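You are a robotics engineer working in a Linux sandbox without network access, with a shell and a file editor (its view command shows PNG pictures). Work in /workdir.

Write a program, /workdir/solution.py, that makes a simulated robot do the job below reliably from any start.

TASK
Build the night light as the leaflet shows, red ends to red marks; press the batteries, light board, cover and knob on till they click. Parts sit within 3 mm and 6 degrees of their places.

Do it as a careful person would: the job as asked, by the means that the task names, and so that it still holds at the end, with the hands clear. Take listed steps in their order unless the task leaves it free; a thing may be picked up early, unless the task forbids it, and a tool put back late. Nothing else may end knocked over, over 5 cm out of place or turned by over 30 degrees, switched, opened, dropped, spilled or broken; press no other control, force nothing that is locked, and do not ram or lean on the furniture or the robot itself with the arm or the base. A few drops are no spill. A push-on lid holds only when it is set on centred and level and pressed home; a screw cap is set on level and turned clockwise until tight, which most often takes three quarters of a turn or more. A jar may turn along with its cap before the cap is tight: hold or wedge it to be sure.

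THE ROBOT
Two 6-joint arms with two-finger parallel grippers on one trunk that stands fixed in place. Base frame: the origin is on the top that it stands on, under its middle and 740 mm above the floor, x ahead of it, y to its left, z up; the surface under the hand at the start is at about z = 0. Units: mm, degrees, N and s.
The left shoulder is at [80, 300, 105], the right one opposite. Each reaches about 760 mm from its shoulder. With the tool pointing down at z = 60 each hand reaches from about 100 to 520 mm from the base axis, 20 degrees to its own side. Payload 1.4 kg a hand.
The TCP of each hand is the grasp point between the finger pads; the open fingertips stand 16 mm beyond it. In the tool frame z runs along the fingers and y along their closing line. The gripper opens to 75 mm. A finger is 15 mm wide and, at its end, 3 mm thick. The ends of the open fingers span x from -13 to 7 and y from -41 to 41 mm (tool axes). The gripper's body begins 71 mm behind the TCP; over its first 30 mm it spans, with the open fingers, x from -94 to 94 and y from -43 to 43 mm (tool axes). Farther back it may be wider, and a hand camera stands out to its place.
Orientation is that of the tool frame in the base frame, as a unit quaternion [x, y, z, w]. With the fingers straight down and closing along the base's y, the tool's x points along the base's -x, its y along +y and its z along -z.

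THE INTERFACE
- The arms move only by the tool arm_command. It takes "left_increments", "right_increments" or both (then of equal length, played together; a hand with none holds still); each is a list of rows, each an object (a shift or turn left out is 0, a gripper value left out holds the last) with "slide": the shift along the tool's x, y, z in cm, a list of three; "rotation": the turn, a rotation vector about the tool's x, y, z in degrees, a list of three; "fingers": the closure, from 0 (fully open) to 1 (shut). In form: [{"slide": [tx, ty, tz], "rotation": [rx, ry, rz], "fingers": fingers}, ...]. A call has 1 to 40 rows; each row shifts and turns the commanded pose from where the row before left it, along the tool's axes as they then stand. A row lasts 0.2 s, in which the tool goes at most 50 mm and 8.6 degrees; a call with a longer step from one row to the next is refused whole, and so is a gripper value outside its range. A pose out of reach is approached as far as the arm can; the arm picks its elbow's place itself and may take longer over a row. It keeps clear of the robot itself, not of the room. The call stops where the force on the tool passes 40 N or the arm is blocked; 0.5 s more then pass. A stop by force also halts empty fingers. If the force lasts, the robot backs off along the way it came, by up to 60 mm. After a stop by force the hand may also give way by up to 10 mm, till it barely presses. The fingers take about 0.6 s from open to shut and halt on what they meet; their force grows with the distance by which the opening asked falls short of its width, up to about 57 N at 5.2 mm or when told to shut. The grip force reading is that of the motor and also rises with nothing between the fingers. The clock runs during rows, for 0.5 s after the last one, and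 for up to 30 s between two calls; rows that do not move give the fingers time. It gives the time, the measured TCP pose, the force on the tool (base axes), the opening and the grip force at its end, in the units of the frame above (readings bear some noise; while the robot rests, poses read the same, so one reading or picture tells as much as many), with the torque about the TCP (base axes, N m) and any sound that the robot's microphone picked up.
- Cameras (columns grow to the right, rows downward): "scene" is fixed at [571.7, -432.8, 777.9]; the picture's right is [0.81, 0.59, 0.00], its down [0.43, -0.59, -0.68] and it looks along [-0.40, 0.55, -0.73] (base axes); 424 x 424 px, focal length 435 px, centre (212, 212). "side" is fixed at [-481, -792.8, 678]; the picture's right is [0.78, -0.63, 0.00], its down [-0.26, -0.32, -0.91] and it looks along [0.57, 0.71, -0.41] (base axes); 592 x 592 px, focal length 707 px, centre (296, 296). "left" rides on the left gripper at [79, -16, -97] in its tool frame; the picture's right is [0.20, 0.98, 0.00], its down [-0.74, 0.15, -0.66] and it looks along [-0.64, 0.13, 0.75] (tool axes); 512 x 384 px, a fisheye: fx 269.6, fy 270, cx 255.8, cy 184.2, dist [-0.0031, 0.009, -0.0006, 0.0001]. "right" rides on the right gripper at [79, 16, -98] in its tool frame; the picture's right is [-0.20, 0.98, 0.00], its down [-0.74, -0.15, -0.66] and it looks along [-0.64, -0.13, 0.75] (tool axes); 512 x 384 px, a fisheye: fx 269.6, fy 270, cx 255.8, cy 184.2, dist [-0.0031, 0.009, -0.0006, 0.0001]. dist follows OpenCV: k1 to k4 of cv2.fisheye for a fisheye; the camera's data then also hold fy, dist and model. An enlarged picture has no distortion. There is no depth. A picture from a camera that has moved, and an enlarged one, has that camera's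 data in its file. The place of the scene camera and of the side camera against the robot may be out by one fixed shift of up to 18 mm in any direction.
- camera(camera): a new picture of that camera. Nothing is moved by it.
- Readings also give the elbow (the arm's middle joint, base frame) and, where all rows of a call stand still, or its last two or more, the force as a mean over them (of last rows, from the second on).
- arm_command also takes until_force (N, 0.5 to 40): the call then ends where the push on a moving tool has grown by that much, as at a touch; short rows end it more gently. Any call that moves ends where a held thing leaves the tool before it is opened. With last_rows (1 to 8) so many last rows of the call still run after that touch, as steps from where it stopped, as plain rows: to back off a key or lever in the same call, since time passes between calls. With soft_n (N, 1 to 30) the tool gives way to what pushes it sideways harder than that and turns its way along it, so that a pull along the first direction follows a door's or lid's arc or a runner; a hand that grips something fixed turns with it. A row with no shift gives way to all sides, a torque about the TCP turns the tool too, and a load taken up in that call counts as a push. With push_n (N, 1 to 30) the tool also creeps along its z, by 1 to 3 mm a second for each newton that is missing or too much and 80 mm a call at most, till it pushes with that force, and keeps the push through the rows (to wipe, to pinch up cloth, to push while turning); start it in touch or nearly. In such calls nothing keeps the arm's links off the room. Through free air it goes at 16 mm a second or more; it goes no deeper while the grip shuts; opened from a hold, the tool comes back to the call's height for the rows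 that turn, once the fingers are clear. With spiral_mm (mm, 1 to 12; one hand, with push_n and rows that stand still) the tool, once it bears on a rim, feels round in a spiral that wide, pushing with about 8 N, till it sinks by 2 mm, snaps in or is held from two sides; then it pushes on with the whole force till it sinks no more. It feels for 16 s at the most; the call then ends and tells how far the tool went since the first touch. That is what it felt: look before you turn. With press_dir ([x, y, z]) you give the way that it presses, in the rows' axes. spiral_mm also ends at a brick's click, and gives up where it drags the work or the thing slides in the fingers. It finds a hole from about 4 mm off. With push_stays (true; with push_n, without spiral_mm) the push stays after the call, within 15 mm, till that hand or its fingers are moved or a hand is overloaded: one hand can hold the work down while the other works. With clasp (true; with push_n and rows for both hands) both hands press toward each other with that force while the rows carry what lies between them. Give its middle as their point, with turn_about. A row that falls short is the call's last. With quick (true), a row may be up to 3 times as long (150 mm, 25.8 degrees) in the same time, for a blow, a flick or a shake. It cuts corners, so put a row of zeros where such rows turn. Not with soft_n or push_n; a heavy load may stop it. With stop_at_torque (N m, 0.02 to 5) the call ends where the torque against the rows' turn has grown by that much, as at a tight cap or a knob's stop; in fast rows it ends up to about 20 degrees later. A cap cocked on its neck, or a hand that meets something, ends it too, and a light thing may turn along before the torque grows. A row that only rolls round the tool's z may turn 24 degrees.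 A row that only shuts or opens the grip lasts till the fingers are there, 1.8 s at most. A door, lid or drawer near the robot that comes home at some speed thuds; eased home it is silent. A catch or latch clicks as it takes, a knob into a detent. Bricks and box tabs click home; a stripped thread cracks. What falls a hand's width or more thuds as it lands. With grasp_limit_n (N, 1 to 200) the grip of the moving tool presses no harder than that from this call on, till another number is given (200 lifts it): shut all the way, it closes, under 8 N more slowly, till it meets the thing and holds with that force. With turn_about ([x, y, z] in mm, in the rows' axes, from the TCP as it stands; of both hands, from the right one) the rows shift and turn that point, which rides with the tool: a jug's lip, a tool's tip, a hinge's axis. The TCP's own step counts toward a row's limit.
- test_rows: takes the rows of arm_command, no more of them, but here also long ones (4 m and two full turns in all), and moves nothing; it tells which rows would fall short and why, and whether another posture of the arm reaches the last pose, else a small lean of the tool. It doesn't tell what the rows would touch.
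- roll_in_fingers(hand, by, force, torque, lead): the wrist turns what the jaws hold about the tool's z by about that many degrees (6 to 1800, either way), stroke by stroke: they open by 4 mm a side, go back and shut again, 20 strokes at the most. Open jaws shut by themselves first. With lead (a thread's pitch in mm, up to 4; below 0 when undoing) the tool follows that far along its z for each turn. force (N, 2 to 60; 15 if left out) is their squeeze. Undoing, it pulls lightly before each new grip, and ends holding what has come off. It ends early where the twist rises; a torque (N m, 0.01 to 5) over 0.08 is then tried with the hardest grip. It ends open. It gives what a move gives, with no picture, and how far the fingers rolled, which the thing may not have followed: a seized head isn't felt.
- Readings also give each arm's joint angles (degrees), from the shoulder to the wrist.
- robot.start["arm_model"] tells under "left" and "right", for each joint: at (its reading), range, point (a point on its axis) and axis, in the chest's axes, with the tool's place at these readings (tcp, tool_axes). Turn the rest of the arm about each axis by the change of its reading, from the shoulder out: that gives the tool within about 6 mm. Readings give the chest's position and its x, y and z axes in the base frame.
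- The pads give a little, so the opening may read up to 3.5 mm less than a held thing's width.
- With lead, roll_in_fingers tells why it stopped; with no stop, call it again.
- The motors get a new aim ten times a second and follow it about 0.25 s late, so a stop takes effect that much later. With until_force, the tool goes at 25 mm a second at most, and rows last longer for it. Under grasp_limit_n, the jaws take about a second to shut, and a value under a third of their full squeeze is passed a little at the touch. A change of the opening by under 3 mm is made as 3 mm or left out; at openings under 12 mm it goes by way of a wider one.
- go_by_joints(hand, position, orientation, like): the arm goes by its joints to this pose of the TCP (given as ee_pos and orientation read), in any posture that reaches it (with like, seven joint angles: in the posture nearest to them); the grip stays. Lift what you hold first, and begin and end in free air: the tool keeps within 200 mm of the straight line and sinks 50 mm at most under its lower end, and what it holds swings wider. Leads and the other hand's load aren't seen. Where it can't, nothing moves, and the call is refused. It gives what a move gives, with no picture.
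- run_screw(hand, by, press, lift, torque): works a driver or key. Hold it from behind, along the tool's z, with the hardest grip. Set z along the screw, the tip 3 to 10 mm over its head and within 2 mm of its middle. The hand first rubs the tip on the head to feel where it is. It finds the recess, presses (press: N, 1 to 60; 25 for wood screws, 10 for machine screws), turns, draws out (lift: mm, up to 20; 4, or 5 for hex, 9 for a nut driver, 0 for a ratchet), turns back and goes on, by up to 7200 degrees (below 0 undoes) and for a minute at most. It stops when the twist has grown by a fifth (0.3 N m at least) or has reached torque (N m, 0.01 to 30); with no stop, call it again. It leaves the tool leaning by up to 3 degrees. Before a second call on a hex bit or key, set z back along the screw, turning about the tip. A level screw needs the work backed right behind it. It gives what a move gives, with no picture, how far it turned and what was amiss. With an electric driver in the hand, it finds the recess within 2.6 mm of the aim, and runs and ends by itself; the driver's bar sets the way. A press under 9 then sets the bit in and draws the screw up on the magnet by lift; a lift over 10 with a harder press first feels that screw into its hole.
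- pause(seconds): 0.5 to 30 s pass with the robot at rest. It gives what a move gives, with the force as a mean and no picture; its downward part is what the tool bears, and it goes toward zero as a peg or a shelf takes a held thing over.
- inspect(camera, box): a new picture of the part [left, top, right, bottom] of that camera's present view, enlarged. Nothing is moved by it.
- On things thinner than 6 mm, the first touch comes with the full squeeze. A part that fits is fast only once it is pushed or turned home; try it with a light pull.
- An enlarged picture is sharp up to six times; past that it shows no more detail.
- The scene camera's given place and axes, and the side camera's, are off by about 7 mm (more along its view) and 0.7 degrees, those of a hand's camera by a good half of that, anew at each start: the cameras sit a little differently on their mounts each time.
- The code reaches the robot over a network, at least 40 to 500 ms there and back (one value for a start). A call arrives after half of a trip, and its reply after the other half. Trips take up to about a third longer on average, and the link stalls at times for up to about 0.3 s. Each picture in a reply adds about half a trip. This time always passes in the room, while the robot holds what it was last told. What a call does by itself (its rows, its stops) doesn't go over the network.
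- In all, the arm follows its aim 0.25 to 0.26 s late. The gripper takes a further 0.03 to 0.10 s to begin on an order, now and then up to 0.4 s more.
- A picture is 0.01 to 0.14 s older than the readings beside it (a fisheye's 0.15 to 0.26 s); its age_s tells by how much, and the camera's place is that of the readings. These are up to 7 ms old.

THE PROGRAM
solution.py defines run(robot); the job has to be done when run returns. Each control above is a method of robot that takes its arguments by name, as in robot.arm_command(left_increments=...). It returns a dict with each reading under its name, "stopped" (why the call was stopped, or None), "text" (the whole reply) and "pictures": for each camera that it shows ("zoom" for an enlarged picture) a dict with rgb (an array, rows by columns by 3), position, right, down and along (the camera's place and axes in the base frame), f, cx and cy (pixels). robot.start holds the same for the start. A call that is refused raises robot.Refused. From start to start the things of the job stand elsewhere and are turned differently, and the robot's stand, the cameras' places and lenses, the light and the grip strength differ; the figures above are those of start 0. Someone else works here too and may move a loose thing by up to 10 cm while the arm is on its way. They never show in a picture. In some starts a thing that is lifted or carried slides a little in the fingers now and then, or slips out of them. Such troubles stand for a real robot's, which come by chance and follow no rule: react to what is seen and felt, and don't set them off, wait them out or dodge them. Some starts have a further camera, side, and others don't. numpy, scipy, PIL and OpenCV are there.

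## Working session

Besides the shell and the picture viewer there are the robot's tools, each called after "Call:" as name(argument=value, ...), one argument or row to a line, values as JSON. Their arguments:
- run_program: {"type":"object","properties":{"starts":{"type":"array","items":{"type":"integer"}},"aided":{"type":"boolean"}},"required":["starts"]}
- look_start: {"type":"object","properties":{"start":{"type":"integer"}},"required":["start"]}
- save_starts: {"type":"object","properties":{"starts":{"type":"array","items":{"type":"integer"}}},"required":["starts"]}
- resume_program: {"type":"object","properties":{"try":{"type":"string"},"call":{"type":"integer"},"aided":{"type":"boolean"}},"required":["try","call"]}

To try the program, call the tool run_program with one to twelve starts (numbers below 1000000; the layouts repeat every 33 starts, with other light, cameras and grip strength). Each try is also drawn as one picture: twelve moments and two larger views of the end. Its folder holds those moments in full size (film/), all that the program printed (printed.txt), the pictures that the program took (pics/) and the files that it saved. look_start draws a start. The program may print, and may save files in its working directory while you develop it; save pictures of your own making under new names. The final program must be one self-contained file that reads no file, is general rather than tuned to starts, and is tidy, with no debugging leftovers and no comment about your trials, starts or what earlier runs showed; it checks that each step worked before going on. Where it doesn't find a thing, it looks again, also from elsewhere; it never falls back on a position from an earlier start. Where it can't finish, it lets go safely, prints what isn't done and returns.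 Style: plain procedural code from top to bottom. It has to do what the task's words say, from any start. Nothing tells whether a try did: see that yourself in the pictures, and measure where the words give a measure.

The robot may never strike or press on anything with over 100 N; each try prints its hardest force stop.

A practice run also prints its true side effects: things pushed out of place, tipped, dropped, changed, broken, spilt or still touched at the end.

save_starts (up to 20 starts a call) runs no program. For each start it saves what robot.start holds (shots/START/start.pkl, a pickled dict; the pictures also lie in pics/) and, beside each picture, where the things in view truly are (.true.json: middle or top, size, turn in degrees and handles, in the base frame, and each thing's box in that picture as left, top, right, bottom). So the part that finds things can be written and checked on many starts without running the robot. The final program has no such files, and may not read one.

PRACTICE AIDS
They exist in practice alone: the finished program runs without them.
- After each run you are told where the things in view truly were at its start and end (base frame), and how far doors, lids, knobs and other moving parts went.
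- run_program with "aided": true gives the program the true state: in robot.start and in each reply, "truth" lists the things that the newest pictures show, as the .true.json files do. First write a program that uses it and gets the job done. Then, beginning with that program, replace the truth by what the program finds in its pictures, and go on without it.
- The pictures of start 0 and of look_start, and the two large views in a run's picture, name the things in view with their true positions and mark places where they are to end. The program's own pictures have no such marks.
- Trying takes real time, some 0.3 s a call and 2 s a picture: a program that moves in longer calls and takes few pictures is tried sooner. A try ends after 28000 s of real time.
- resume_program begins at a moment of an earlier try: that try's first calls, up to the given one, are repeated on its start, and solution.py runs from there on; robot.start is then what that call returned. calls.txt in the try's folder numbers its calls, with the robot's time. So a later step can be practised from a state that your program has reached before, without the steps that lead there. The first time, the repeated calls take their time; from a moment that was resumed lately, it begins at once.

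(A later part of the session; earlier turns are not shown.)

```bash
cd /workdir; cat lib/40* lib/50* lib/55*
```

```text
# ---------------------------------------------------------------- what is known: one Kalman filter for arms and things

ARM_PART = {hand: np.arange(22) + 22 * n for n, hand in enumerate(SIDE)}
THING_PART = {name: np.arange(6) + 44 + 6 * n for n, name in enumerate(MODELS)}


def arm_errors(job, hand):
    return job["state"][ARM_PART[hand]]


def tool_pose(job, hand):
    return true_frames(arm_errors(job, hand), job["arms"][hand]["q"], hand)[-1]


def camera_pose(job, hand):
    return tool_pose(job, hand) @ job["arms"][hand]["mount"]


def held_pose(job, hand):
    return tool_pose(job, hand) @ job["arms"][hand]["grip"]


def anchor_of(job, name):
    """The thing with a pose of its own that this one is or sits on, and its place there."""
    return job["fitted"].get(name, (name, np.eye(4)))


def thing_pose(job, name):
    anchor, place = anchor_of(job, name)
    return job["anchors"][anchor] @ nudge(job["state"][THING_PART[anchor]]) @ place


def thing_poses(job):
    """Poses of all the things that are known and in no hand."""
    carried = [name for name, (holder, _) in job["fitted"].items() if holder in job["anchors"]]
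    return {name: thing_pose(job, name) for name in (*job["anchors"], *carried)}


def expect(job, name, T, doubt):
    """Forget what was known of a thing, and take it to be about at T."""
    part = THING_PART[name]
    job["fitted"].pop(name, None)
    job["anchors"][name], job["state"][part] = T, 0
    job["doubt"][part], job["doubt"][:, part] = 0, 0
    job["doubt"][np.ix_(part, part)] = doubt


def forget(job, name):
    job["anchors"].pop(name, None)
    job["fitted"].pop(name, None)


def lose(job, name):
    """A thing is not where it was expected; it is to be sought from there."""
    job["last seen"][name] = thing_pose(job, name)[:3, 3]
    forget(job, name)


def whole(job, name):
    """The shape of a thing with all that sits on it."""
    parts = [(name, np.eye(4))] + [(part, place) for part, (holder, place) in job["fitted"].items() if holder == name]
    return model_of([(apply(place, points), colour) for part, place in parts for points, colour in SOLIDS[part]])


def place_of(job, name):
    holder, place = PLACES[name]
    return thing_pose(job, holder) @ place


def loosen(job, name, mm, degrees):
    """Allow for a thing having slid on the table."""
    anchor = anchor_of(job, name)[0]
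    part, axes = THING_PART[anchor], np.kron(np.eye(2), thing_pose(job, anchor)[:3, :3])
    job["doubt"][np.ix_(part, part)] += axes.T @ spread((mm, mm, 0), (0, 0, 0 if name == "knob" else degrees)) @ axes


def holds_out(job, hand):
    """Whether both hands are at work on a part that this one holds."""
    return job["arms"][hand]["holds"] in job["anchors"]


def predict(job, hand, name, state, q=None):
    """A thing's pose in the frame of a hand's camera, and how that depends on the state."""
    (anchor, place), arm = anchor_of(job, name), job["arms"][hand]
    part = np.r_[ARM_PART[hand], THING_PART[anchor]]
    states = state[part] + 0.01 * np.eye(29, 28, -1)
    cameras = true_frames(states[:, :22], np.tile(arm["q"] if q is None else q, (29, 1)), hand)[-1] @ arm["mount"]
    T = inv(cameras) @ job["anchors"][anchor] @ nudge(states[:, 22:]) @ place
    slopes = np.zeros((6, len(state)))
    slopes[:, part] = gap(T[0], T[1:]).T / 0.01
    return T[0], slopes


def play_of(job, name):
    """Covariance of a part's pose against the thing that it sits on."""
    if name not in job["fitted"]:
        return spread(0, 0)
    return spread((1, 0.5, 0.5), (2, 0.5, 0.7)) if name in PANELS else spread(0.6, 1)


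def renew_left_over(job, hand):
    """The unexplained part of an arm's error holds only near where it was last seen."""
    arm, part = job["arms"][hand], ARM_PART[hand][LEFT_OVER]
    keep = 0.8 * np.exp(-length((arm["q"] - arm["looked from"]) * JOINT_TRAVEL) / 200)
    arm["looked from"] = arm["q"]
    job["state"][part] *= keep
    job["doubt"][part] *= keep
    job["doubt"][:, part] *= keep
    job["doubt"][part, part] += (1 - keep ** 2) * ARM_SPREAD[LEFT_OVER] ** 2


def believe(job, hand, name, fit, limit=80):
    """Take in a thing's fitted pose, unless it is too unlike what was expected."""
    state, doubt = job["state"], job["doubt"]
    size, eye = np.ptp(MODELS[name]["points"], axis=0).max(), inv(fit["pose"])[:3, 3]
    depth = np.r_[eye, 0, 0, 0] * (0.3 + length(eye) / 500) / size
    noise = fit["noise"] + np.outer(depth, depth) + spread(0.15 + length(eye) / 2000, 0.05 + (10 + length(eye) / 10) / size)
    noise += play_of(job, name)
    for _ in range(3):
        T, slopes = predict(job, hand, name, state)
        surprise = gap(T, fit["pose"]) + fit["step"] + slopes @ (state - job["state"])
        weight = inv(slopes @ doubt @ slopes.T + noise)
        oddness = surprise @ weight @ surprise
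        if oddness > 16:
            weight = inv(slopes @ doubt @ slopes.T + noise * oddness / 16)
        gain = doubt @ slopes.T @ weight
        state = job["state"] + gain @ surprise
    fit["oddness"] = oddness
    if oddness > limit:
        return False
    doubt = doubt - gain @ slopes @ doubt
    job["state"], job["doubt"] = state, (doubt + doubt.T) / 2
    return True


# ---------------------------------------------------------------- keeping clear

def along(T, start, end, radius, count):
    """A row of balls (x, y, z, radius) fixed to the frames T."""
    centres = apply(T, np.linspace(start, end, count))
    return np.concatenate([centres, np.full(centres.shape[:-1] + (1,), float(radius))], -1)


def hand_balls(hand, opening):
    """Balls (x, y, z, radius) that cover the hand, in the tool's frame."""
    finger = ((14, -3.5, 4.5, 1.5, 2), (8, -9, 4, 2.2, 2.5), (2, -14, 3.5, 2.6, 3), (-5, -20, 3, 3.3, 4),
              (-13, -26, 2, 4.4, 5), (-24, -35, 0, 7, 8), (-36, -45, -2, 10, 11), (-52, -80, -5, 14, 17))
    balls = [(x, side * (opening / 2 + y), z, r) for z, x0, x1, y, r in finger for x in np.linspace(x0, x1, 3) for side in (-1, 1)]
    balls += [(x, y, -78, 25) for x in (-76, -44, -12) for y in (-27, 27)] + [(-44, 0, -112, 38), (-44, 0, -145, 38)]
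    return np.array(balls + [(x, -SIDE[hand] * y, z, r) for x, y, z, r in ((84, 16, -106, 25), (52, 8, -114, 16), (20, 0, -120, 18))])


def load_balls(name, grip):
    """Small balls along the edges of a held thing, in the tool's frame."""
    points = MODELS[name]["points"]
    low, high = points.min(0), points.max(0)
    grid = box(*(np.linspace(a, b, 2 + int((b - a) / 35)) for a, b in zip(low, high)))
    return np.c_[apply(grip, grid), np.ones(len(grid))]


def body_balls(job, hand, q, balls):
    """At the joint angles q: the balls of the upper arm, and those of the rest of the arm with the given tool balls."""
    upper, fore, wrist, housing, tool = true_frames(arm_errors(job, hand), q, hand)
    centres = apply(tool, balls[:, :3])
    outer = [np.concatenate([centres, np.broadcast_to(balls[:, 3:], centres.shape[:-1] + (1,))], -1),
             along(wrist, (0, 0, 0), (-25, 0, WRIST), 55, 2), along(fore, (-45, 0, 20), (-10, 0, FORE - 50), 48, 5)]
    return along(upper, (0, 0, 0), (0, 0, UPPER), 48, 6), np.concatenate(outer, -2)


def robot_balls(job, hand, parked=False):
    """Balls that cover the other arm, the pole between the arms and their feet."""
    other = OTHER[hand]
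    q, balls = job["arms"][other]["q"], hand_balls(other, job["arms"][other]["opening"])
    if not holds_out(job, other):
        q, balls = PARKED[other] if parked else q, hand_balls(other, 75)[36:]
    pole = [along(np.eye(4), (0, 0, 20), (0, 0, 60), 58, 2), along(np.eye(4), (-15, 0, 80), (-165, 0, 600), 36, 14)]
    return np.vstack([*body_balls(job, other, q, balls), *pole] + [along(FOOT[h], (0, 0, -80), (0, 0, -20), 50, 3) for h in SIDE])


def surroundings(job, hand, without=None, parked=False):
    """What an arm has to keep clear of, without one thing if so told, and with the other arm where it is or parked."""
    shapes = [(BULK[name], T) for name, T in thing_poses(job).items() if name != without] + [(PLATE, FOOT[h] @ shift(z=-105)) for h in SIDE]
    planes = [model["planes"] @ inv(T) for model, T in shapes]
    unknown = [name for name in BULK if name not in (*thing_poses(job), "rest", *(arm["holds"] for arm in job["arms"].values()))]
    floor = max([BULK[name]["points"][:, 2].max() + 8 for name in unknown], default=0.0)
    starts = np.cumsum([0] + [len(p) for p in planes])
    return {"planes": np.vstack(planes).astype(np.float32), "balls": robot_balls(job, hand, parked),
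            "first": np.concatenate([start + model["first"] for start, (model, _) in zip(starts, shapes)]),
            "bounds": ConvexHull(job["known ground"]).equations, "floor": floor}


def clearance(job, hand, q, balls, room):
    """Least distance between the arm and the room at each of the joint angles q."""
    upper, outer = body_balls(job, hand, q, balls)
    centres, radii, n = outer[..., :3], outer[..., 3], len(balls)
    outside = centres.astype(np.float32) @ room["planes"][:, :3].T + room["planes"][:, 3]
    free = np.maximum.reduceat(outside, room["first"], axis=-1).min(-1)
    free = np.minimum(free, WALL_GAP - (centres[..., :2] @ room["bounds"][:, :2].T + room["bounds"][:, 2]).max(-1))
    free = np.minimum(free, centres[..., 2] - np.minimum(room["floor"], 140 + np.maximum(centres[..., 0] - 60, 0)) + 1.5 * (radii < 3.5))
    squares = np.sum(centres ** 2, -1)[..., None] + np.sum(room["balls"][:, :3] ** 2, -1) - 2 * centres @ room["balls"][:, :3].T
    free = np.minimum(free, (np.sqrt(np.abs(squares)) - room["balls"][:, 3]).min(-1))
    own = length(centres[..., :n, None, :] - upper[..., None, :, :3]) - upper[..., None, :, 3]
    free[..., :n] = np.minimum(free[..., :n], own.min(-1))
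    return (free - radii).min(-1)


PLATE = model_of([(box((-40, 40), (-102, 102), (0, 12)), "dark")])
OTHER = {"left": "right", "right": "left"}
WALL_GAP = 175.0


def escape(job, hand, q, balls, room):
    """Small steps that lead from the joint angles q out of a narrow place."""
    steps, free = [q], clearance(job, hand, q[None], balls, room)[0]
    while free < 24 and len(steps) < 14:
        tool = frames(steps[-1], hand)[-1]
        out = UP - tool[:3, 2]
        ways = np.vstack([UP, -tool[:3, 2], out, job["random"].normal(0.4 * out, 1, (100, 3))])
        turns = job["random"].normal(0, 1.2, (len(ways), 6)) * (0, 0, 0, 1, 1, 1) * (np.arange(len(ways)) > 2)[:, None]
        ways = 9 * ways / length(ways)[:, None]
        q = solve_joints(shift(*ways.T) @ tool @ nudge(turns), hand)
        after = clearance(job, hand, q, balls, room)
        fit = (joint_room(q) > min(1.5, joint_room(steps[-1]))) & (after > free - 0.5)
        if not fit.any():
            break
        best = np.where(fit, after + 0.15 * ways @ out, -np.inf).argmax()
        steps, free = steps + [q[best]], after[best]
    return steps


def route(job, hand, goal, balls, room):
    """Joint angles to pass on the way to the goal, or None where no clear way is found."""
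    out, into = (escape(job, hand, q, balls, room) for q in (job["arms"][hand]["q"], goal))
    stops = way_between(job, hand, out[-1], into[-1], balls, room)
    return stops and out[1:] + stops + into[-2::-1]


def way_between(job, hand, start, goal, balls, room):
    """Grow a tree of clear moves from either end till the two meet, then cut the corners."""
    random, ends = job["random"], clearance(job, hand, np.array([start, goal]), balls, room)

    def toward(a, b, margin):
        """The clear part of the straight way from a to b, and whether that is all of it."""
        q = np.linspace(a, b, 2 + int(np.abs((b - a) * JOINT_TRAVEL).sum() / 16))
        near = [end - 1.0 + 0.08 * np.abs((q - p) * JOINT_TRAVEL).sum(-1) for end, p in zip(ends, (start, goal))]
        need = np.minimum(margin, np.minimum(*near))
        for k in range(1, len(q), 12):
            blocked = clearance(job, hand, q[k:k + 12], balls, room) < need[k:k + 12]
            if blocked.any():
                return q[:k + blocked.argmax()], False
        return q, True

    def nearest(tree, q):
        return tree[length((np.array([way[-1] for way in tree]) - q) * JOINT_TRAVEL).argmin()]

    trees, aim = ([[start]], [[goal]]), goal
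    for n, margin in enumerate(np.linspace(22, 12, 700)):
        way = nearest(trees[n % 2], aim)
        clear, _ = toward(way[-1], aim, margin)
        way = way + [clear[len(clear) * 3 // 4]]
        other = nearest(trees[1 - n % 2], way[-1])
        if toward(way[-1], other[-1], margin)[1]:
            break
        trees[n % 2].append(way)
        aim = start + random.uniform(-0.2, 1.2, 6) * (goal - start) + random.normal(0, 1, 6) * random.uniform(4, 30)
        aim = np.clip(aim + random.uniform(0, 1) * (PARKED[hand] - aim) * (0, 1, 1, 1, 1, 0), *(JOINT_RANGE + [[3], [-3]]))
    else:
        return None
    stops = way + other[::-1] if n % 2 == 0 else other + way[::-1]
    for _ in range(3):
        points = [q for a, b in zip(stops, stops[1:]) for q in np.linspace(a, b, 3, endpoint=False)][::-1]
        stops = stops[-1:]
        while points:
            last = next((k for k in range(len(points) - 1, 0, -1) if toward(stops[-1], points[k], margin)[1]), 0)
            stops, points = stops + [points[last]], points[last + 1:]
        if len(stops) == 2:
            return [goal]
    return stops[-2::-1]


JOINT_TRAVEL = np.array([6.5, 6.5, 6.0, 4.5, 3.0, 2.0])
PARKED = {hand: np.array([8 * side, -35, 88, 80, 0, 0]) for hand, side in SIDE.items()}


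# ---------------------------------------------------------------- moving

FRICTION = 0.18
STIFFNESS = np.array([80, 80, 80, 10, 10, 10])


class Trouble(Exception):
    """The job cannot be finished."""


class Setback(Exception):
    """A step did not work; it is to be planned anew."""


def read_pose(reply, hand):
    return pose(Rotation.from_quat(reply[hand + "_orientation"]).as_matrix(), reply[hand + "_ee_pos"])


def take_readings(job, reply):
    for hand, arm in job["arms"].items():
        arm["read"] = read_pose(reply, hand)
        arm["q"] = solve_joints(arm["read"], hand)
        arm["opening"] = reply[hand + "_opening"]
        arm["force"] = np.array(reply.get(hand + "_mean force", reply[hand + "_force"]))
    heard = str(reply.get("heard"))
    job["clicks"] += ("snap" in heard or "click" in heard) - ("pop" in heard)


def send(job, hand, joints, opening=None, **options):
    """Command the arm through these joint angles. Gives why it stopped, or None."""
    arm = job["arms"][hand]
    poses = frames(np.vstack([arm["aim"], joints]), hand)[-1]
    rows = [{"slide": (step[:3] / 10).tolist(), "rotation": step[3:].tolist()} for step in gap(poses[:-1], poses[1:]).round(6)]
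    if opening is not None:
        rows[0]["fingers"] = float(np.clip(1 - opening / 75, 0, 1))
    for k in range(0, len(rows), 40):
        reply = job["robot"].arm_command(**{hand + "_increments": rows[k:k + 40]}, **options)
        take_readings(job, reply)
        arm["aim"] = arm["q"] if reply["stopped"] else joints[min(k + 40, len(rows)) - 1]
        SAY(job, '  STOPPED', reply["stopped"], arm["opening"], only=reply["stopped"])
        if arm["holds"] and arm["opening"] < 0.4 * arm["width"]:
            name, arm["holds"] = arm["holds"], None
            job["last seen"][name] = held_pose(job, hand)[:3, 3]
            forget(job, name)
            raise Setback("the " + name + " slipped out of the fingers")
        if reply["stopped"]:
            return reply["stopped"]
    return None


def learn_droop(arm, moved):
    """In free air a joint trails its aim by its droop, and by its friction in the way that it moved."""
    lag = arm["aim"] - arm["q"]
    droop = arm["droop"] + 0.6 * ramp(np.abs(moved), 0.1, 0.3) * (lag - FRICTION * np.sign(moved) - arm["droop"])
    arm["droop"] = np.clip(np.clip(droop, lag - 1.5 * FRICTION, lag + 1.5 * FRICTION), -2.5, 2.5)


def glide(job, hand, goal, stride=10.0, free=True, opening=None, **options):
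    """Move the tool straight to a true pose, by at most stride mm a row."""
    arm, start = job["arms"][hand], tool_pose(job, hand)
    step, before = gap(start, goal), arm["q"]
    count = int(max(length(step[:3]) / stride, length(step[3:]) / 3)) + 1
    path = true_joints(arm_errors(job, hand), start @ nudge(step * np.arange(1, count + 1)[:, None] / count), hand)
    path += arm["droop"] + FRICTION * np.clip((path - before) / 0.25, -1, 1)
    lead = np.linspace(arm["aim"], path[0], 2 + int(np.abs(path[0] - arm["aim"]).max() / 3))[1:-1]
    stopped = send(job, hand, np.vstack([lead, path, path[-1], path[-1]]), opening, **options)
    if free and not stopped:
        learn_droop(arm, arm["q"] - before)
    return stopped


def settle(job, hand, goal, within=0.7, point=(0, 0, 0), tries=5):
    """Steer by the readings until a point of the tool is where it is at the true pose goal."""
    for _ in range(tries):
        miss = gap(tool_pose(job, hand) @ shift(*point), goal @ shift(*point))
        if length(miss[:3]) < within and length(miss[3:]) < 0.8:
            return True
        glide(job, hand, goal)
    SAY(job, '    unsettled', miss)
    return False


def swing(job, hand, stops, stride=35.0, **options):
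    """Move by the joints through these stops. Tells whether the arm got there."""
    arm, joints = job["arms"][hand], []
    q = arm["aim"]
    for stop in np.array(stops) + arm["droop"]:
        path = frames(np.linspace(q, stop, 41), hand)[-1]
        steps = gap(path[:-1], path[1:])
        count = int(1.5 * 40 * max(length(steps[:, :3]).max() / stride, length(steps[:, 3:]).max() / 8)) + 1
        ease = np.arange(1, count + 1) / count
        joints += list(q + (stop - q) * (ease ** 2 * (3 - 2 * ease))[:, None])
        moved, q = stop - q, stop
    if send(job, hand, np.array(joints + joints[-1:]), **options):
        return False
    if np.abs(arm["aim"] - arm["q"]).max() > 4:
        arm["aim"] = arm["q"]
        return False
    learn_droop(arm, moved / 5)
    return True


def arm_balls(job, hand, opening=None):
    """Balls that cover a hand and what it holds."""
    arm = job["arms"][hand]
    balls = hand_balls(hand, max(arm["opening"], opening or 0))
    return np.vstack([balls, load_balls(arm["holds"], arm["grip"])]) if arm["holds"] else balls


def travel(job, hand, goal, opening=None):
    """Go round whatever is in the way to the joint angles goal. Tells whether the arm got there."""
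    for _ in range(3):
        stops = route(job, hand, goal, arm_balls(job, hand, opening), surroundings(job, hand))
        if stops and swing(job, hand, stops, 25.0 if job["arms"][hand]["holds"] else 40.0, opening=opening):
            return True
    return False


def park(job, hand):
    return holds_out(job, hand) or length(job["arms"][hand]["q"] - PARKED[hand]) < 3 or travel(job, hand, PARKED[hand])


def set_fingers(job, hand, opening, **options):
    send(job, hand, [job["arms"][hand]["aim"]] * 3, opening, **options)


def yielding(job, hand, force, point):
    """By how many degrees the aims of the joints must lead them to press with this force at a point of the tool."""
    places = (frames(job["arms"][hand]["q"] + 0.01 * np.eye(7, 6, -1), hand)[-1] @ shift(*point))[:, :3, 3]
    levers = (places[1:] - places[0]) / np.radians(0.01) / 1000
    return np.degrees(levers @ force / STIFFNESS)
```

```bash
cd /workdir; cat lib/57* lib/58*
```

```text
# ---------------------------------------------------------------- looking with a hand's camera

def zoom(job, hand, points, rim=10.0):
    """An enlarged picture that holds these points of the camera's frame, as far as they are in view."""
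    lens = job["arms"][hand]["lens"]
    uv = project(lens, points)
    low, high = np.clip(uv.min(0) - rim, 0, lens["size"]), np.clip(uv.max(0) + rim, 0, lens["size"])
    side = np.clip(max(high - low), 56, 300)
    corner = np.clip((low + high - side) / 2, 0, lens["size"] - side)
    reply = job["robot"].inspect(camera=hand, box=[int(v) for v in (*corner, *(corner + side))])
    pic = prepare(reply["pictures"]["zoom"], job["arms"][hand]["tone"])
    pic["hand"] = model_of(hand_solids(job["arms"][hand]["opening"])), inv(job["arms"][hand]["mount"])
    return pic


def in_sight(job, hand, pic, but):
    """The shapes that the hand's camera may show, in its frame, save the named ones."""
    arm, back = job["arms"][hand], inv(camera_pose(job, hand))
    things = {name: back @ T for name, T in thing_poses(job).items()}
    if arm["holds"]:
        things[arm["holds"]] = inv(arm["mount"]) @ arm["grip"]
    scene = [pic["hand"]]
    for name, T in things.items():
        uv = project(pic, apply(T, BULK[name]["points"]))
        if name not in but and T[2, 3] > 0 and (uv.max(0) > 0).all() and (uv.min(0) < pic["size"]).all():
            scene.append((MODELS[name], T))
    return scene


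def pixel_doubt(pic, model, T, doubt):
    """By how many pixels the outline may be off."""
    corners = box(*zip(model["points"].min(0), model["points"].max(0)))
    moves = apply(T @ nudge(np.linalg.cholesky(doubt).T), corners)
    return float(np.median(length(length(project(pic, moves) - project(pic, apply(T, corners))).T)))


def fit_near(pic, model, T, doubt, others):
    """Fit a shape that is expected at T."""
    off = pixel_doubt(pic, model, T, doubt)
    wide = doubt * 4 + spread(0.5, 0.3)
    fits = [fit_pose(pic, model, T, wide, others, reaches=(14, 10, 8, 5, 4, 3) if off > 3 else (8, 6, 4, 3))]
    if off > 6 or fits[0]["share"] < 0.7:
        start = match_colours(pic, model, T, others, min(3 * off + 10, 150))[1]
        fits.append(fit_pose(pic, model, start, wide, others, T, (18, 14, 10, 8, 5, 4, 3, 3)))
    return max(fits, key=lambda fit: fit["share"] * fit["count"] ** 0.3)


def sighted(fit):
    return fit["share"] > 0.55 and fit["count"] >= 20


def shape_of(job, name):
    """What a thing is told by, and the names of all that this takes in. Panels throw shadows that look like the cover's slots."""
    if name == "rack":
        return whole(job, name), [part for part in MODELS if anchor_of(job, part)[0] == name]
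    shaded = name == "cover" and any(anchor_of(job, panel)[0] == name for panel in PANELS)
    return PLAIN_COVER if shaded else MODELS[name], [name]


def observe(job, hand, name):
    """Look at a thing where it is expected and take in what is seen. Tells whether it was there, or close by."""
    renew_left_over(job, hand)
    T, slopes = predict(job, hand, name, job["state"])
    doubt = slopes @ job["doubt"] @ slopes.T + play_of(job, name)
    model, parts = shape_of(job, name)
    pic = zoom(job, hand, apply(T, model["points"]), 8 + 2 * pixel_doubt(job["arms"][hand]["lens"], model, T, doubt))
    others = in_sight(job, hand, pic, parts)
    fit = fit_near(pic, model, T, doubt, others)
    seen = sighted(fit) and believe(job, hand, name, fit, 30)
    if sighted(fit) and not seen and name in job["anchors"]:
        SAY(job, '  MOVED?', name, fit["oddness"])
        loosen(job, name, 15, 10)
        seen = believe(job, hand, name, fit)
    TRACE(job, "observe" if seen else "UNSEEN", model, pic, T, fit, others, name)
    return seen


def between_pads(grip, meant):
    """The pose nearest to grip that a thing taken at the pose meant can have: it can only slide and turn on the pads."""
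    return PAD @ nudge(gap(PAD, grip @ inv(meant) @ PAD) * (1, 0, 1, 0, 1, 0)) @ inv(PAD) @ meant


def observe_held(job, hand):
    """See how a thing sits in the fingers. A panel shows edge-on, so its plane is taken from the pads."""
    arm = job["arms"][hand]
    name, grip = arm["holds"], between_pads(arm["grip"], arm["meant"])
    T, slopes = inv(arm["mount"]) @ grip, gap(grip, PAD @ nudge(0.01 * np.eye(6)) @ inv(PAD) @ grip).T / 0.01
    pic = zoom(job, hand, apply(T, MODELS[name]["points"]), 16)
    others, give, needed = in_sight(job, hand, pic, [name]), 0.1 if name in PANELS else 0.4, 0.5
    for mm, degrees in ((1.5, 1), (4, 2.5)):
        doubt = slopes @ spread((mm, give, mm), (1.5 * give, degrees, 1.5 * give)) @ slopes.T
        fit = fit_near(pic, MODELS[name], T, doubt, others)
        TRACE(job, "held", MODELS[name], pic, T, fit, others, name)
        seen = arm["mount"] @ fit["pose"]
        if fit["share"] > needed and fit["count"] >= 15 and length(gap(grip, seen)[:3]) < 14:
            arm["grip"] = between_pads(seen, arm["meant"]) if name in PANELS else seen
            if fit["share"] > 0.65:
                break
        needed = max(fit["share"] + 0.12, 0.55)


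def find_mount(job, hand):
    """Find where the camera truly sits on the hand from the outline of the fingers at three openings."""
    arm = job["arms"][hand]
    T, doubt = inv(arm["mount"]), spread(4.5, 0.4)
    for opening in (45, 15, 75):
        set_fingers(job, hand, opening)
        pic = zoom(job, hand, apply(T, box((-20, 6), (-opening / 2 - 12, opening / 2 + 12), (-35, 16))), 18)
        model, _ = pic["hand"]
        body = [(model_of([(box((-94, 20), (-80, 80), (-92, -50)), "dark")]), T)]
        fit = fit_pose(pic, model, T, doubt, body, reaches=(40, 30, 20, 14, 8, 5, 4, 3))
        TRACE(job, "mount", model, pic, T, fit, body, "hand")
        if fit["share"] > 0.7:
            T, doubt = fit["pose"], fit["doubt"] + spread(0.1, 0.02)
    arm["mount"] = inv(T)
    return doubt[0, 0] < 1


def view_quality(job, hand, q, points, distance):
    """From 0 to 1: how well the hand's camera shows each point from each of the joint angles q."""
    arm = job["arms"][hand]
    camera = true_frames(arm_errors(job, hand), q, hand)[-1] @ arm["mount"]
    local = apply(inv(camera), points)
    uv, far = project(arm["lens"], local), length(local)
    framed = ramp(uv[..., 1], 8, 30) * ramp(uv[..., 1], 165, 140) * ramp(np.abs(uv[..., 0] - 256), 235, 190)
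    if arm["holds"]:
        grid = np.stack(np.meshgrid(*(np.arange(0, n, 8) for n in arm["lens"]["size"])), -1)
        met = cast_rays(BULK[arm["holds"]], inv(arm["mount"]) @ arm["grip"], rays(arm["lens"], grid).reshape(-1, 3))[1]
        framed *= sample((met < 0).reshape(grid.shape[:2]).astype(np.float32), uv / 8)
    steep = ramp((camera[:, 2, 3:] - points[:, 2]) / far, 0.35, 0.7)
    return framed * steep / (1 + ((far - distance) / distance) ** 2 * np.where(far > distance, 2.0, 4.0))


def choose_view(job, hand, points, weights, distance, unlike=None):
    """Go where the hand's camera shows most of the weighted points. Gives how well it shows each, or None."""
    arm, random = job["arms"][hand], job["random"]
    count = 5000
    targets = points[random.choice(len(points), count, p=weights / weights.sum())]
    aims = turn(Z, random.uniform(-180, 180, count)) @ turn(X, random.uniform(0, 55, count)) @ turn(Z, random.uniform(-180, 180, count))
    cameras = shift(*targets.T) @ aims @ DOWN @ shift(z=-distance * random.uniform(0.7, 1.8, count)) @ turn(X, -21)
    q = np.vstack([true_joints(arm_errors(job, hand), cameras @ inv(arm["mount"]), hand),
                   random.uniform((-110, -55, 40, 20, -35, -100), (110, 45, 140, 84, 35, 100), (count, 6))])
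    q = q[joint_room(q) > 4]
    score = view_quality(job, hand, q, targets[:150], distance).mean(1) / (1 + length((q - arm["q"]) * JOINT_TRAVEL) / 1500)
    if unlike is not None:
        eyes = (frames(q, hand)[-1] @ arm["mount"])[:, :3, 3]
        score *= ramp(length(eyes - unlike), 40, 140)
    room, balls = surroundings(job, hand), arm_balls(job, hand)
    order, tries = np.argsort(-score)[:min(1500, np.count_nonzero(score))], 0
    for some in np.split(order, range(100, len(order), 100)):
        for k in some[clearance(job, hand, q[some], balls, room) > 25][:2]:
            if travel(job, hand, q[k]):
                return view_quality(job, hand, q[k][None], points, distance)[0]
            tries += 1
        if tries > 4:
            break
    return None


# ---------------------------------------------------------------- finding things

# What gives a thing away from afar: the colours of a patch, its middle in the thing's frame, and its size.
MARKS = {"base": (("dark",), (0, 0, 16), 32), "cover": (("wood",), (0, 0, 32), 32), "rack": (tuple(PANELS.values()), (0, 0, 45), 32),
         "rest": (("brown",), (0, 0, 3), 20), **{name: (("cell",), (-7, 0, 0), 6) for name in BATTERIES},
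         "board": (("red",), (-33, 0, 14), 6), "knob": (("dark",), (0, 0, 10), 7)}
GROUND = box(np.arange(-160, 801, 40), np.arange(-840, 841, 40), (0,))
FROM_FOOT = {hand: length(GROUND[:, :2] - FOOT[hand][:2, 3]) for hand in SIDE}


def mask_known(job, hand, pic, without=()):
    """Mark the pixels that show the robot or a known thing, so that nothing is sought there."""
    camera, arm = camera_pose(job, hand), job["arms"][hand]
    uv = np.stack(np.meshgrid(*(np.arange(0, n, 4) + 1.5 for n in pic["size"])), -1)
    directions = rays(pic, uv).reshape(-1, 3)
    scene = [pic["hand"]] + [(BULK[name], inv(camera) @ T) for name, T in thing_poses(job).items() if name not in without]
    scene += [(PLATE, inv(camera) @ FOOT[h] @ shift(z=-105)) for h in SIDE]
    scene += [(BULK[arm["holds"]], inv(arm["mount"]) @ arm["grip"])] if arm["holds"] else []
    hidden = colours_along(scene, directions)[1] >= 0
    upper, outer = body_balls(job, hand, arm["q"], np.zeros((0, 4)))
    balls = np.vstack([robot_balls(job, hand), upper, outer[2:]])
    centres = apply(inv(camera), balls[:, :3])
    hidden |= (directions @ centres.T > np.sqrt(np.maximum(np.sum(centres ** 2, 1) - (0.85 * balls[:, 3]) ** 2, 0))).any(1)
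    hidden |= directions[:, 2] < 0.55
    hidden = cv2.dilate(hidden.reshape(uv.shape[:2]).astype(np.float32), np.ones((3, 3)))
    pic["open"] = 1 - cv2.resize(hidden, pic["rgb"].shape[1::-1], interpolation=cv2.INTER_NEAREST)


def overview(job, hand):
    pic = prepare(job["robot"].camera(camera=hand)["pictures"][hand], job["arms"][hand]["tone"])
    pic["hand"] = model_of(hand_solids(job["arms"][hand]["opening"])), inv(job["arms"][hand]["mount"])
    return pic


def marks_in(job, hand, pic, name):
    """Where the picture shows something like a thing: the score of the match and the pose on the table, best first."""
    (colours, middle, size), camera = MARKS[name], camera_pose(job, hand)
    cell, height = max(2.5, size / 4), height_of(job, name) + middle[2]
    x, y = np.meshgrid(np.arange(-180, 820, cell), np.arange(-860, 860, cell))
    points = np.stack([x, y, 0 * x + height], -1)
    uv = project(pic, apply(inv(camera), points))
    seen = inside(pic, uv) * sample(pic["open"], uv)
    like = seen * sample(sum(colour_map(pic, NAMES.index(colour), 1) for colour in colours), uv)
    near, far = (cv2.GaussianBlur(like, (0, 0), k * size / cell) / (cv2.GaussianBlur(seen, (0, 0), k * size / cell) + 0.1) for k in (1, 2.5))
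    clear = (near - far) * (length(points - camera[:3, 3]) < 800)
    peaks = (clear == cv2.dilate(clear, np.ones((7, 7)))) & (clear > 0.06)
    model, others, marks = whole(job, name), in_sight(job, hand, pic, [name]), []
    turns = turn(Z, np.arange(0, 1 if name == "knob" else 360, 15)) @ shift(*-np.array(middle))
    for point in points[peaks][np.argsort(-clear[peaks])[:12 if name == "knob" else 4]]:
        reach = (4 + 0.6 * size) * pic["f"] / length(point - camera[:3, 3])
        matches = [match_colours(pic, model, T, others, reach) for T in inv(camera) @ shift(*point) @ turns]
        best = int(np.argmax([score for score, _ in matches]))
        ray = camera[:3, :3] @ apply(matches[best][1], middle)
        marks.append((matches[best][0], shift(*camera[:3, 3] + ray * (height - camera[2, 3]) / ray[2]) @ turns[best]))
    return sorted(marks, key=lambda mark: -mark[0])


def height_of(job, name):
    """How high the origin of a loose thing's frame is over the table."""
    return 7.4 if name in BATTERIES else PLACES[name][1][2, 3] if name == "cover" and "base" in job["fitted"] else 0.0


def lying_doubt(name, mm, degrees):
    """Covariance of a thing that lies somewhere on the table; a battery's end may be propped up, and a panel may lean."""
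    if name in PANELS:
        return spread(mm, degrees)
    if name in BATTERIES:
        return spread((mm, mm, 1.2), (0.2, 3, degrees))
    return spread((mm, mm, 0.3), (0.25, 0.25, 0.1 if name == "knob" else degrees))


def make_out(job, hand, name, guesses):
    """Take a closer look at what may be a thing at one of these poses. Tells whether it is; then it is known from now on."""
    model, back = whole(job, name), inv(camera_pose(job, hand))
    pic = zoom(job, hand, apply(back @ guesses[0], model["points"]), 14)
    others, fits = in_sight(job, hand, pic, [name]), []
    corners = apply(back @ guesses[0], BULK[name]["points"])
    hidden = colours_along(others, corners / length(corners)[:, None])[0] < length(corners) - 30
    if np.mean(inside(pic, project(pic, corners)) & ~hidden) < (0.5 if name in PANELS else 0.8):
        return False
    for guess in guesses:
        expect(job, name, guess, lying_doubt(name, 8, 6))
        T, slopes = predict(job, hand, name, job["state"])
        fit = fit_near(pic, model, T, slopes @ job["doubt"] @ slopes.T, others)
        fits.append({**fit, "match": match_colours(pic, model, fit["pose"], others, 2)[0], "guess": guess})
    fit = max(fits, key=lambda fit: fit["share"] * fit["match"])
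    expect(job, name, fit["guess"], lying_doubt(name, 60, 30))
    found = sighted(fit) and fit["share"] > 0.7 and fit["match"] > 0.2 and believe(job, hand, name, fit)
    TRACE(job, "found %.2f %s" % (fit["match"], found), model, pic, back @ fit["guess"], fit, others, name)
    if found:
        job["known ground"] = np.vstack([job["known ground"], thing_pose(job, name)[:2, 3]])
    else:
        forget(job, name)
    return found


def spot_panel(job, hand, pic, name):
    """Poses, however tilted, at which a picture seems to show a fallen panel, best first."""
    camera, random, corners = camera_pose(job, hand), job["random"], BULK[name]["points"]
    mask_known(job, hand, pic, [other for other in MODELS if other != "leaflet"])
    grid = np.stack(np.meshgrid(*(np.arange(0, n, 4) for n in pic["size"])), -1)
    depth = colours_along(in_sight(job, hand, pic, [name]), rays(pic, grid).reshape(-1, 3))[0]
    depth = np.minimum(depth, 2000).reshape(grid.shape[:2]).astype(np.float32)
    evidence = (2 * colour_map(pic, NAMES.index(PANELS[name]), 1) - 1) * pic["open"]
    face = box(np.arange(-56, 57, 8), (0,), np.arange(3, 128, 8))
    face = face[(face[:, 2] < panel_top(name, face[:, 0])) & ((face[:, 2] > TAB) | (np.abs(face[:, 0]) < 30))]

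    def scores(poses):
        P = apply(inv(camera) @ poses, face)
        uv, far, lowest = project(pic, P), length(P), apply(poses, corners)[..., 2].min(1)
        facing = np.abs(np.sum(P * (poses[:, None, :3, 1] @ camera[:3, :3]), -1)) / far + 0.05
        shown = inside(pic, uv) & (sample(depth, uv / 4) > far - 6)
        agreement = np.mean(shown * sample(evidence, uv) * facing * (300 / far) ** 2, 1)
        return agreement * ramp(lowest, -25, -3) * ramp(lowest, 300, 0)

    weights, count = np.maximum(sample(cv2.blur(evidence, (5, 5)), grid), 0).ravel().astype(float) ** 3, 4000
    if weights.sum() < 4:
        return []
    tilts = np.where(random.random(count) < 0.3, 90, random.uniform(0, 90, count))
    poses = turn(Z, random.uniform(-180, 180, count)) @ turn(X, tilts) @ turn(Y, random.uniform(-180, 180, count) * random.integers(0, 2, count))
    poses = poses @ shift(*-face[random.integers(len(face), size=count)].T)
    heights = random.choice((0, 0, 6, 19, 42), count) - apply(poses, corners)[..., 2].min(1)
    directions = rays(pic, grid.reshape(-1, 2)[random.choice(len(weights), count, p=weights / weights.sum())]) @ camera[:3, :3].T
    poses = shift(*(camera[:3, 3] + directions * ((heights - camera[2, 3]) / np.minimum(directions[:, 2], -0.05))[:, None]).T) @ poses
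    first, middle, found = scores(poses), shift(*face.mean(0)), []
    for _ in range(4):
        best = poses[np.argsort(-first)[:4]]
        for n in range(12):
            steps = nudge(random.normal(0, 1, (150, 6)) * np.repeat((7, 9), 3) * 0.8 ** n)
            best = np.vstack([best[:1], best[random.integers(len(best), size=150)] @ middle @ steps @ inv(middle)])
            best = best[np.argsort(-scores(best))[:8]]
        found.append((scores(best)[0], best[0]))
        first[np.abs(poses[:, :3, 1] @ poses[first.argmax(), :3, 1]) > 0.9] = -1
    SAY(job, '  panel', name, [(round(float(s), 2), T[:3, 3].round(), T[:3, 1].round(2)) for s, T in found])
    return [T for score, T in sorted(found, key=lambda match: -match[0]) if score > 0.1]


def see_panel(job, hand, pic, name):
    """Find a fallen panel in a hand's picture, and make sure of its pose from elsewhere."""
    guesses = spot_panel(job, hand, pic, name)
    if guesses and make_out(job, hand, name, guesses):
        if not any(look_at(job, hand, name, 230, camera_pose(job, hand)[:3, 3]) for _ in range(2)):
            forget(job, name)


def see_leaflet(job, hand, pic):
    """Find the leaflet in a hand's picture, or make its place more certain."""
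    mask_known(job, hand, pic, ["leaflet"])
    camera = camera_pose(job, hand)
    if "leaflet" in job["anchors"]:
        T, score = refine_leaflet(pic, inv(camera) @ thing_pose(job, "leaflet"), 18.0, 5.0, job["random"])
    else:
        T, score = spot_leaflet(pic, camera, job["random"])
    SAY(job, '  leaflet', hand, '%.2f' % score, (camera @ T)[:3, 3])
    if score < 0.65:
        return False
    if "leaflet" not in job["anchors"]:
        place_leaflet(job, camera @ T)
    return believe(job, hand, "leaflet", {"pose": T, "step": np.zeros(6), "noise": spread(6, 1.5)})


def place_leaflet(job, T):
    expect(job, "leaflet", shift(*T[:2, 3]) @ turn(Z, np.degrees(np.arctan2(T[1, 0], T[0, 0]))), lying_doubt("leaflet", 25, 4))
    job["known ground"] = np.vstack([job["known ground"], T[:2, 3]])


def find_leaflet(job):
    """Try the fixed cameras for the leaflet."""
    for camera in ("scene", "side"):
        if camera in job["robot"].start["pictures"] and "leaflet" not in job["anchors"]:
            pic = prepare(job["robot"].camera(camera=camera)["pictures"][camera])
            T, score = spot_leaflet(pic, pic["camera"], job["random"])
            SAY(job, '  leaflet', camera, '%.2f' % score, (pic["camera"] @ T)[:3, 3])
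            if score > 0.65:
                place_leaflet(job, pic["camera"] @ T)


def around(spot, radius):
    return np.exp(-0.5 * (length(GROUND[:, :2] - spot[:2]) / radius) ** 2)


def likely_ground(job):
    """Weights for where things may lie: within reach, and in front of the leaflet."""
    weights = ramp(np.minimum(*FROM_FOOT.values()), 760, 450) * ramp(GROUND[:, 0], -200, 100)
    if "leaflet" in job["anchors"]:
        leaflet = thing_pose(job, "leaflet")
        x, y, _ = apply(inv(leaflet), GROUND).T
        weights *= (0.03 + around(apply(leaflet, (0, -330, 0)), 280)) * ((np.abs(x) > 220) | (y < -110))
    return weights + 1e-6


def search(job, names, last_seen=None, looks=20):
    """Look over the table from place after place till the things are found. Tells whether they were."""
    weights = {name: likely_ground(job) * (1 if last_seen is None else 0.003 + around(last_seen, 80)) for name in names}
    for _ in range(looks):
        missing = [name for name in names if name not in job["anchors"]]
        if not missing:
            break
        wanted = sum(weights[name] / weights[name].sum() for name in missing)
        hand = max(SIDE, key=lambda h: wanted @ ramp(FROM_FOOT[h], 750, 300) * job["random"].uniform(0.6, 1))
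        park(job, OTHER[hand])
        aimed = choose_view(job, hand, GROUND, wanted, 400 if last_seen is None else 300)
        if aimed is None:
            continue
        renew_left_over(job, hand)
        pic = overview(job, hand)
        for name in missing:
            weights[name] *= 1 - 0.4 * aimed
            if name == "leaflet":
                see_leaflet(job, hand, pic)
                continue
            if name in PANELS:
                see_panel(job, hand, pic, name)
                continue
            mask_known(job, hand, pic, ["rest"])
            local, size = apply(inv(camera_pose(job, hand)), GROUND), 10 + MARKS[name][2]
            uv = project(pic, local)
            shown = inside(pic, uv, size) * sample(cv2.erode(pic["open"], np.ones((size, size))), uv[None])[0]
            weights[name] *= 1 - 0.8 * shown * ramp(length(local), 800, 500)
            for score, guess in marks_in(job, hand, pic, name)[:2]:
                SAY(job, '  mark', name, guess[:2, 3], '%.2f' % score)
                if score > 0.2 and make_out(job, hand, name, guess @ turn(Z, (0,) if name == "knob" else (0, -12, 12, 180, 168, 192))):
                    break
                weights[name] *= 1 + MARKS[name][2] / 7 * ramp(score, 0.1, 0.3) * around(guess[:3, 3], 60)
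    return all(name in job["anchors"] for name in names)


def look_at(job, hand, name, distance=230, unlike=None):
    """Go where the hand's camera shows a known thing, and observe it."""
    points = MODELS[name]["points"]
    corners = apply(thing_pose(job, name), box(*zip(points.min(0), points.max(0))))
    if choose_view(job, hand, corners, np.ones(8), distance, unlike) is None:
        return False
    if name == "leaflet":
        renew_left_over(job, hand)
        return see_leaflet(job, hand, overview(job, hand))
    return observe(job, hand, name)


def nearer_hand(T):
    return "left" if T[1, 3] > 0 else "right"


def survey(job):
    """Find all the things on the table."""
    find_leaflet(job)
    if not search(job, ["leaflet"]):
        raise Trouble("the leaflet was not found")
    search(job, [name for name in MARKS if name != "rest"])
    search(job, ["rest"], looks=4)
    any(look_at(job, nearer_hand(thing_pose(job, "leaflet")), "leaflet", 450) for _ in range(3))
```

```bash
cd /workdir; cat lib/60* lib/90*
```

```text
# ---------------------------------------------------------------- choosing a grip

def grip_pose(x, y, tip, heading, pitch):
    """The tool in a part's frame: fingertips down to the height tip over (x, y), pitched about their closing line."""
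    tool = turn(Z, heading) @ DOWN @ turn(Y, pitch)
    lowest = apply(tool, [(-5, 0, 16), (6, 0, 16), (-17, 0, 2)])[:, 2].min()
    pad = apply(tool, (0, 0, 11))
    return shift(x - pad[0], y - pad[1], tip - lowest) @ tool


def grips_from(side, spots, pitches, steepest=35):
    """Grips on the side of a part that is up in the frame side: the tool's pose in the part's frame, the way out from there,
    the width, a cost, and whether the part can be fitted so."""
    return [{"tool": side @ grip_pose(x, y, tip, heading, pitch), "out": side[:3, 2], "width": width,
             "cost": cost + 0.4 * abs(pitch) + 0.01 * pitch ** 2, "fits": fits and abs(pitch) <= steepest}
            for x, y, tip, heading, width, cost, fits in spots for pitch in pitches]


def panel_grips(name):
    """A panel is fitted by its top. One that has fallen may be taken by a side or the foot, or, lying flat, by its tab's ends."""
    tips = {"wave": ((0, 32), (30, 32)), "hill": ((35, 55),), "mountain": ((0, 78), (36, 76)),
            "sun": ((0, 105), (20, 96), (28, 96), (50, 66))}[name]
    spots = [(x, 0, tip, 0, 4.0, abs(x) * 0.3, True) for offset, tip in tips for x in sorted({offset, -offset})]
    grips, coarse = grips_from(np.eye(4), spots, np.arange(-75, 76, 5.0), 75), np.arange(-60, 61, 15.0)
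    for way in (-1, 1):
        spots = [(-way * z, 0, 40, 0, 4.0, -15, False) for z in (25, panel_top(name, 60) - 12)]
        grips += grips_from(turn(Y, 90 * way), spots, coarse)
    grips += grips_from(turn(Y, 180), [(x, 0, tip, 0, 4.0, 0, False) for x, tip in ((0, -20), (-48, -34), (48, -34))], coarse)
    spots = [(0, 3.5, tip, heading, 60.0, 30 + 5 * tip, False) for tip in (-1, -2.5, -4) for heading in (90, -90)]
    return grips + grips_from(turn(X, 90), spots, np.arange(-20, 21, 10.0))


def grips_of(name):
    if name in PANELS:
        return panel_grips(name)
    if name in BATTERIES:
        spots = [(x, 0, -5.3, heading, 14.2, abs(x) * 2, x == 0) for x in (0, -12, 12) for heading in (0, 180)]
        spots += [(0, 0, -5.3, heading, 50.0, 30, False) for heading in (90, -90)]
    elif name == "board":
        spots = [(x, 0, 6.5, heading, 36.0, abs(x), abs(x) < 15) for x in (0, -10, 10, -30, 30) for heading in (0, 180)]
    elif name == "cover":
        spots = [(x, 19, 33.5, heading, 49.4, abs(x), abs(x) < 15) for x in (0, -12, 12, -25, 25) for heading in (0, 180)]
    else:
        spots = [(0, 0, 4.0, 0, 21.8, 0, True)]
    return grips_from(np.eye(4), spots, np.arange(-60, 36, 5.0))


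def stances_of(name, purpose):
    """How the hand may be turned about a part to "take", "fit" or "lay" it: the turns, what they add to its height, their costs.

    A turn either leaves the part as it looks, or leans it by what it will put up with."""
    spins = np.arange(0, 360, 15) if name == "knob" else (0, 180) if name in PANELS else (0,)
    if name in PANELS:
        leans, lift, cost = (0, -2.5, 2.5), 0.0, 8.0
    elif name in BATTERIES:
        leans, lift, cost = (0, -10, 10, -20, 20, -30, 30), 0.17 * (purpose == "take"), 1.0
    else:
        leans, lift, cost = (0, -6, 6, -12, 12) if purpose == "take" and name == "board" else (0,), 0.25, 4.0
    spins, leans = (v.ravel() for v in np.meshgrid(spins, leans))
    return turn(Z, spins) @ turn(X, leans), lift * np.abs(leans), cost * np.abs(leans)


GRIPS = {name: grips_of(name) for name in PLACES}
RISE = {"first battery": 38, "second battery": 38, "board": 30, "cover": 55, "knob": 28, **{name: 20 for name in PANELS}}
PLAY = {"take": 12, "fit": 7, "lay": 8}
UNFIT = -1000.0
REGRIP = {name: -250.0 if name in PANELS else -70.0 for name in PLACES}


def rate_grips(job, hand, name, where, grips, purpose):
    """How well the hand gets to each grip on the part at the pose where, out of it, and straight up from there.

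    Gives for each grip a score (UNFIT where it does not), and the turn, the lift and the way out of its best stance."""
    turns, lifts, costs = stances_of(name, purpose)
    tools = shift(z=lifts) @ where @ turns @ np.array([grip["tool"] for grip in grips])[:, None]
    ups = outs = np.broadcast_to(UP, tools.shape[:2] + (3,))
    if name in PANELS and purpose == "take":
        outs = np.einsum("sij,gj->gsi", (where @ turns)[:, :3, :3], [grip["out"] for grip in grips])
    ways = RISE[name] * np.array([0 * ups, 0.5 * outs, outs, ups])
    q = true_joints(arm_errors(job, hand), shift(*np.moveaxis(ways, -1, 0)) @ tools, hand)
    reach = joint_room(q).min(0)
    score = np.full(reach.shape, UNFIT)
    room = surroundings(job, hand, name, parked=True)
    widths = np.array([grip["width"] for grip in grips])[:, None]
    for width in np.unique(widths):
        fit = (widths == width) & (reach > 1.5)
        if fit.any():
            balls = hand_balls(hand, min(75, width + PLAY[purpose]))
            free, wide = (clearance(job, hand, q[:, fit], some, room).min(0) for some in (balls, balls[30:]))
            merit = 3 * np.minimum(wide, 12) + 4 * np.minimum(reach[fit], 8) + 5 * np.minimum(free, 1)
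            score[fit] = np.where(free > -0.5, merit, UNFIT)
    best = (score - costs).argmax(1)
    return (score - costs).max(1), turns[best], lifts[best], outs[np.arange(len(grips)), best]


def rate_held(job, hand, where, purpose):
    """How well the hand brings the part that it holds to the pose where, and how the part is then turned."""
    arm = job["arms"][hand]
    scores, turns, *_ = rate_grips(job, hand, arm["holds"], where, [{"tool": inv(arm["grip"]), "width": arm["width"]}], purpose)
    return scores[0], turns[0]


def best_pick(job, name, where, at_place):
    """The best way to take a part from the pose where. at_place rates, for each hand that may, every grip at the part's place."""
    picks = []
    for hand, later in at_place.items():
        scores, turns, lifts, outs = rate_grips(job, hand, name, where, GRIPS[name], "take")
        scores += np.maximum(later, REGRIP[name]) - [grip["cost"] for grip in GRIPS[name]]
        k = scores.argmax()
        picks.append({"hand": hand, "grip": GRIPS[name][k], "turn": turns[k], "lift": lifts[k], "out": outs[k],
                      "score": scores[k], "direct": later[k] > REGRIP[name]})
    return max(picks, key=lambda pick: pick["score"])


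def rate_place(job, name):
    fits = [grip["fits"] for grip in GRIPS[name]]
    return {hand: np.where(fits, rate_grips(job, hand, name, place_of(job, name), GRIPS[name], "fit")[0], UNFIT) for hand in SIDE}


def choose_halt(job, hand):
    """A free spot on the table where the hand can lay the part that it holds, to take it anew: its pose there, and the turn."""
    name = job["arms"][hand]["holds"]
    random, at_place, room = job["random"], rate_place(job, name), surroundings(job, hand)
    spots = GROUND + random.uniform(-20, 20, GROUND.shape) * (1, 1, 0)
    free = np.maximum.reduceat((spots + (0, 0, 5)) @ room["planes"][:, :3].T + room["planes"][:, 3], room["first"], axis=1).min(1)
    free = np.minimum(free, length(spots[:, :2]) - 60) - length(BULK[name]["points"][:, :2]).max()
    fitter = max(SIDE, key=lambda h: at_place[h].max())
    weights = ramp(free, 0, 50) * ((spots[:, :2] @ room["bounds"][:, :2].T + room["bounds"][:, 2]).max(1) < 20) * (spots[:, 0] > 60)
    weights = weights * np.prod([ramp(FROM_FOOT[h], 120, 220) * ramp(FROM_FOOT[h], 540, 380) for h in (hand, fitter)], 0)
    best = UNFIT / 2, None, None
    for n, spot in enumerate(spots[random.choice(len(spots), 150, p=(weights + 1e-9) / (weights + 1e-9).sum())]):
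        T = shift(*spot[:2], height_of(job, name)) @ turn(Z, random.uniform(-180, 180))
        score, like = rate_held(job, hand, T, "lay")
        if score > 0 and weights.max() > 0:
            score += best_pick(job, name, T, at_place)["score"] - 0.03 * length(spot - tool_pose(job, hand)[:3, 3])
            best = max(best, (score, T, like), key=lambda halt: halt[0])
        if best[0] > 200 - 2 * n:
            break
    return best[1:]


def choose_meeting(job, giver):
    """Joint angles at which a hand can hold out its panel in mid-air, and how the other hand then takes it."""
    arm, random, taker = job["arms"][giver], job["random"], OTHER[giver]
    name, count = arm["holds"], 4000
    at_place = {taker: rate_place(job, name)[taker]}
    poses = shift(*random.uniform((150, -120, 160), (450, 120, 360), (count, 3)).T)
    poses[:, :3, :3] = Rotation.from_quat(random.normal(0, 1, (count, 4))).as_matrix()
    q = true_joints(arm_errors(job, giver), poses @ inv(arm["grip"]), giver)
    poses, q = poses[joint_room(q) > 8], q[joint_room(q) > 8]
    clear = clearance(job, giver, q, arm_balls(job, giver), surroundings(job, giver, parked=True)) > 40
    best = None, {"score": UNFIT / 2}
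    for T, joints in zip(poses[clear][:40], q[clear]):
        meeting = {**job, "anchors": {**job["anchors"], name: T}, "arms": {**job["arms"], giver: {**arm, "q": joints}}}
        best = max(best, (joints, best_pick(meeting, name, T, at_place)), key=lambda plan: plan[1]["score"])
    return best


# ---------------------------------------------------------------- the job

def begin(robot):
    """All that the program knows and keeps up to date."""
    job = {"robot": robot, "random": np.random.default_rng(0), "clicks": 0, "last seen": {}, "anchors": {}, "fitted": dict(RACKED),
           "state": np.zeros(44 + 6 * len(MODELS)), "doubt": np.diag(np.r_[ARM_SPREAD, ARM_SPREAD, np.zeros(6 * len(MODELS))] ** 2),
           "arms": {hand: {"holds": None, "looked from": np.zeros(6)} for hand in SIDE}}
    take_readings(job, robot.start)
    for hand, arm in job["arms"].items():
        lens = prepare(robot.start["pictures"].get(hand) or robot.camera(camera=hand)["pictures"][hand])
        arm.update(aim=arm["q"], droop=np.zeros(6), lens=lens, tone=lens["tone"], mount=inv(arm["read"]) @ lens["camera"])
    job["known ground"] = np.array([T[:2, 3] for hand, arm in job["arms"].items()
                                    for T in (FOOT[hand], FOOT[hand] @ shift(-70, -30 * SIDE[hand]), arm["read"])])
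    return job


def raise_hand(job, hand):
    """Up and back, where nothing on the table can be met."""
    arm = job["arms"][hand]
    q = arm["q"]
    outward = turn(Z, q[0]) @ turn(Y, -15) @ turn(Z, -q[0])
    lifted = shift(z=70) @ pose(outward[:3, :3] @ arm["read"][:3, :3], arm["read"][:3, 3])
    if glide(job, hand, lifted, 20.0) or not swing(job, hand, [np.r_[q[0], PARKED[hand][1:5], q[5]]]):
        raise Trouble("the " + hand + " arm is blocked")


def run(robot):
    job, done = begin(robot), []
    try:
        for hand in SIDE:
            raise_hand(job, hand)
            if not find_mount(job, hand) and park(job, hand):
                find_mount(job, hand)
        survey(job)
        KEEP(job, 'surveyed')
        for name in PLACES:
            fit_part(job, name)
            done.append(name)
    except (Trouble, robot.Refused) as trouble:
        print("Stopped:", trouble)
    for hand, arm in job["arms"].items():
        try:
            if arm["holds"]:
                let_go(job, hand)
            park(job, hand)
        except (Setback, robot.Refused) as setback:
            print("While clearing up:", setback)
    left = [name for name in PLACES if name not in done]
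    print("Not fitted: " + ", ".join(left) if left else "The night light is built.")
```

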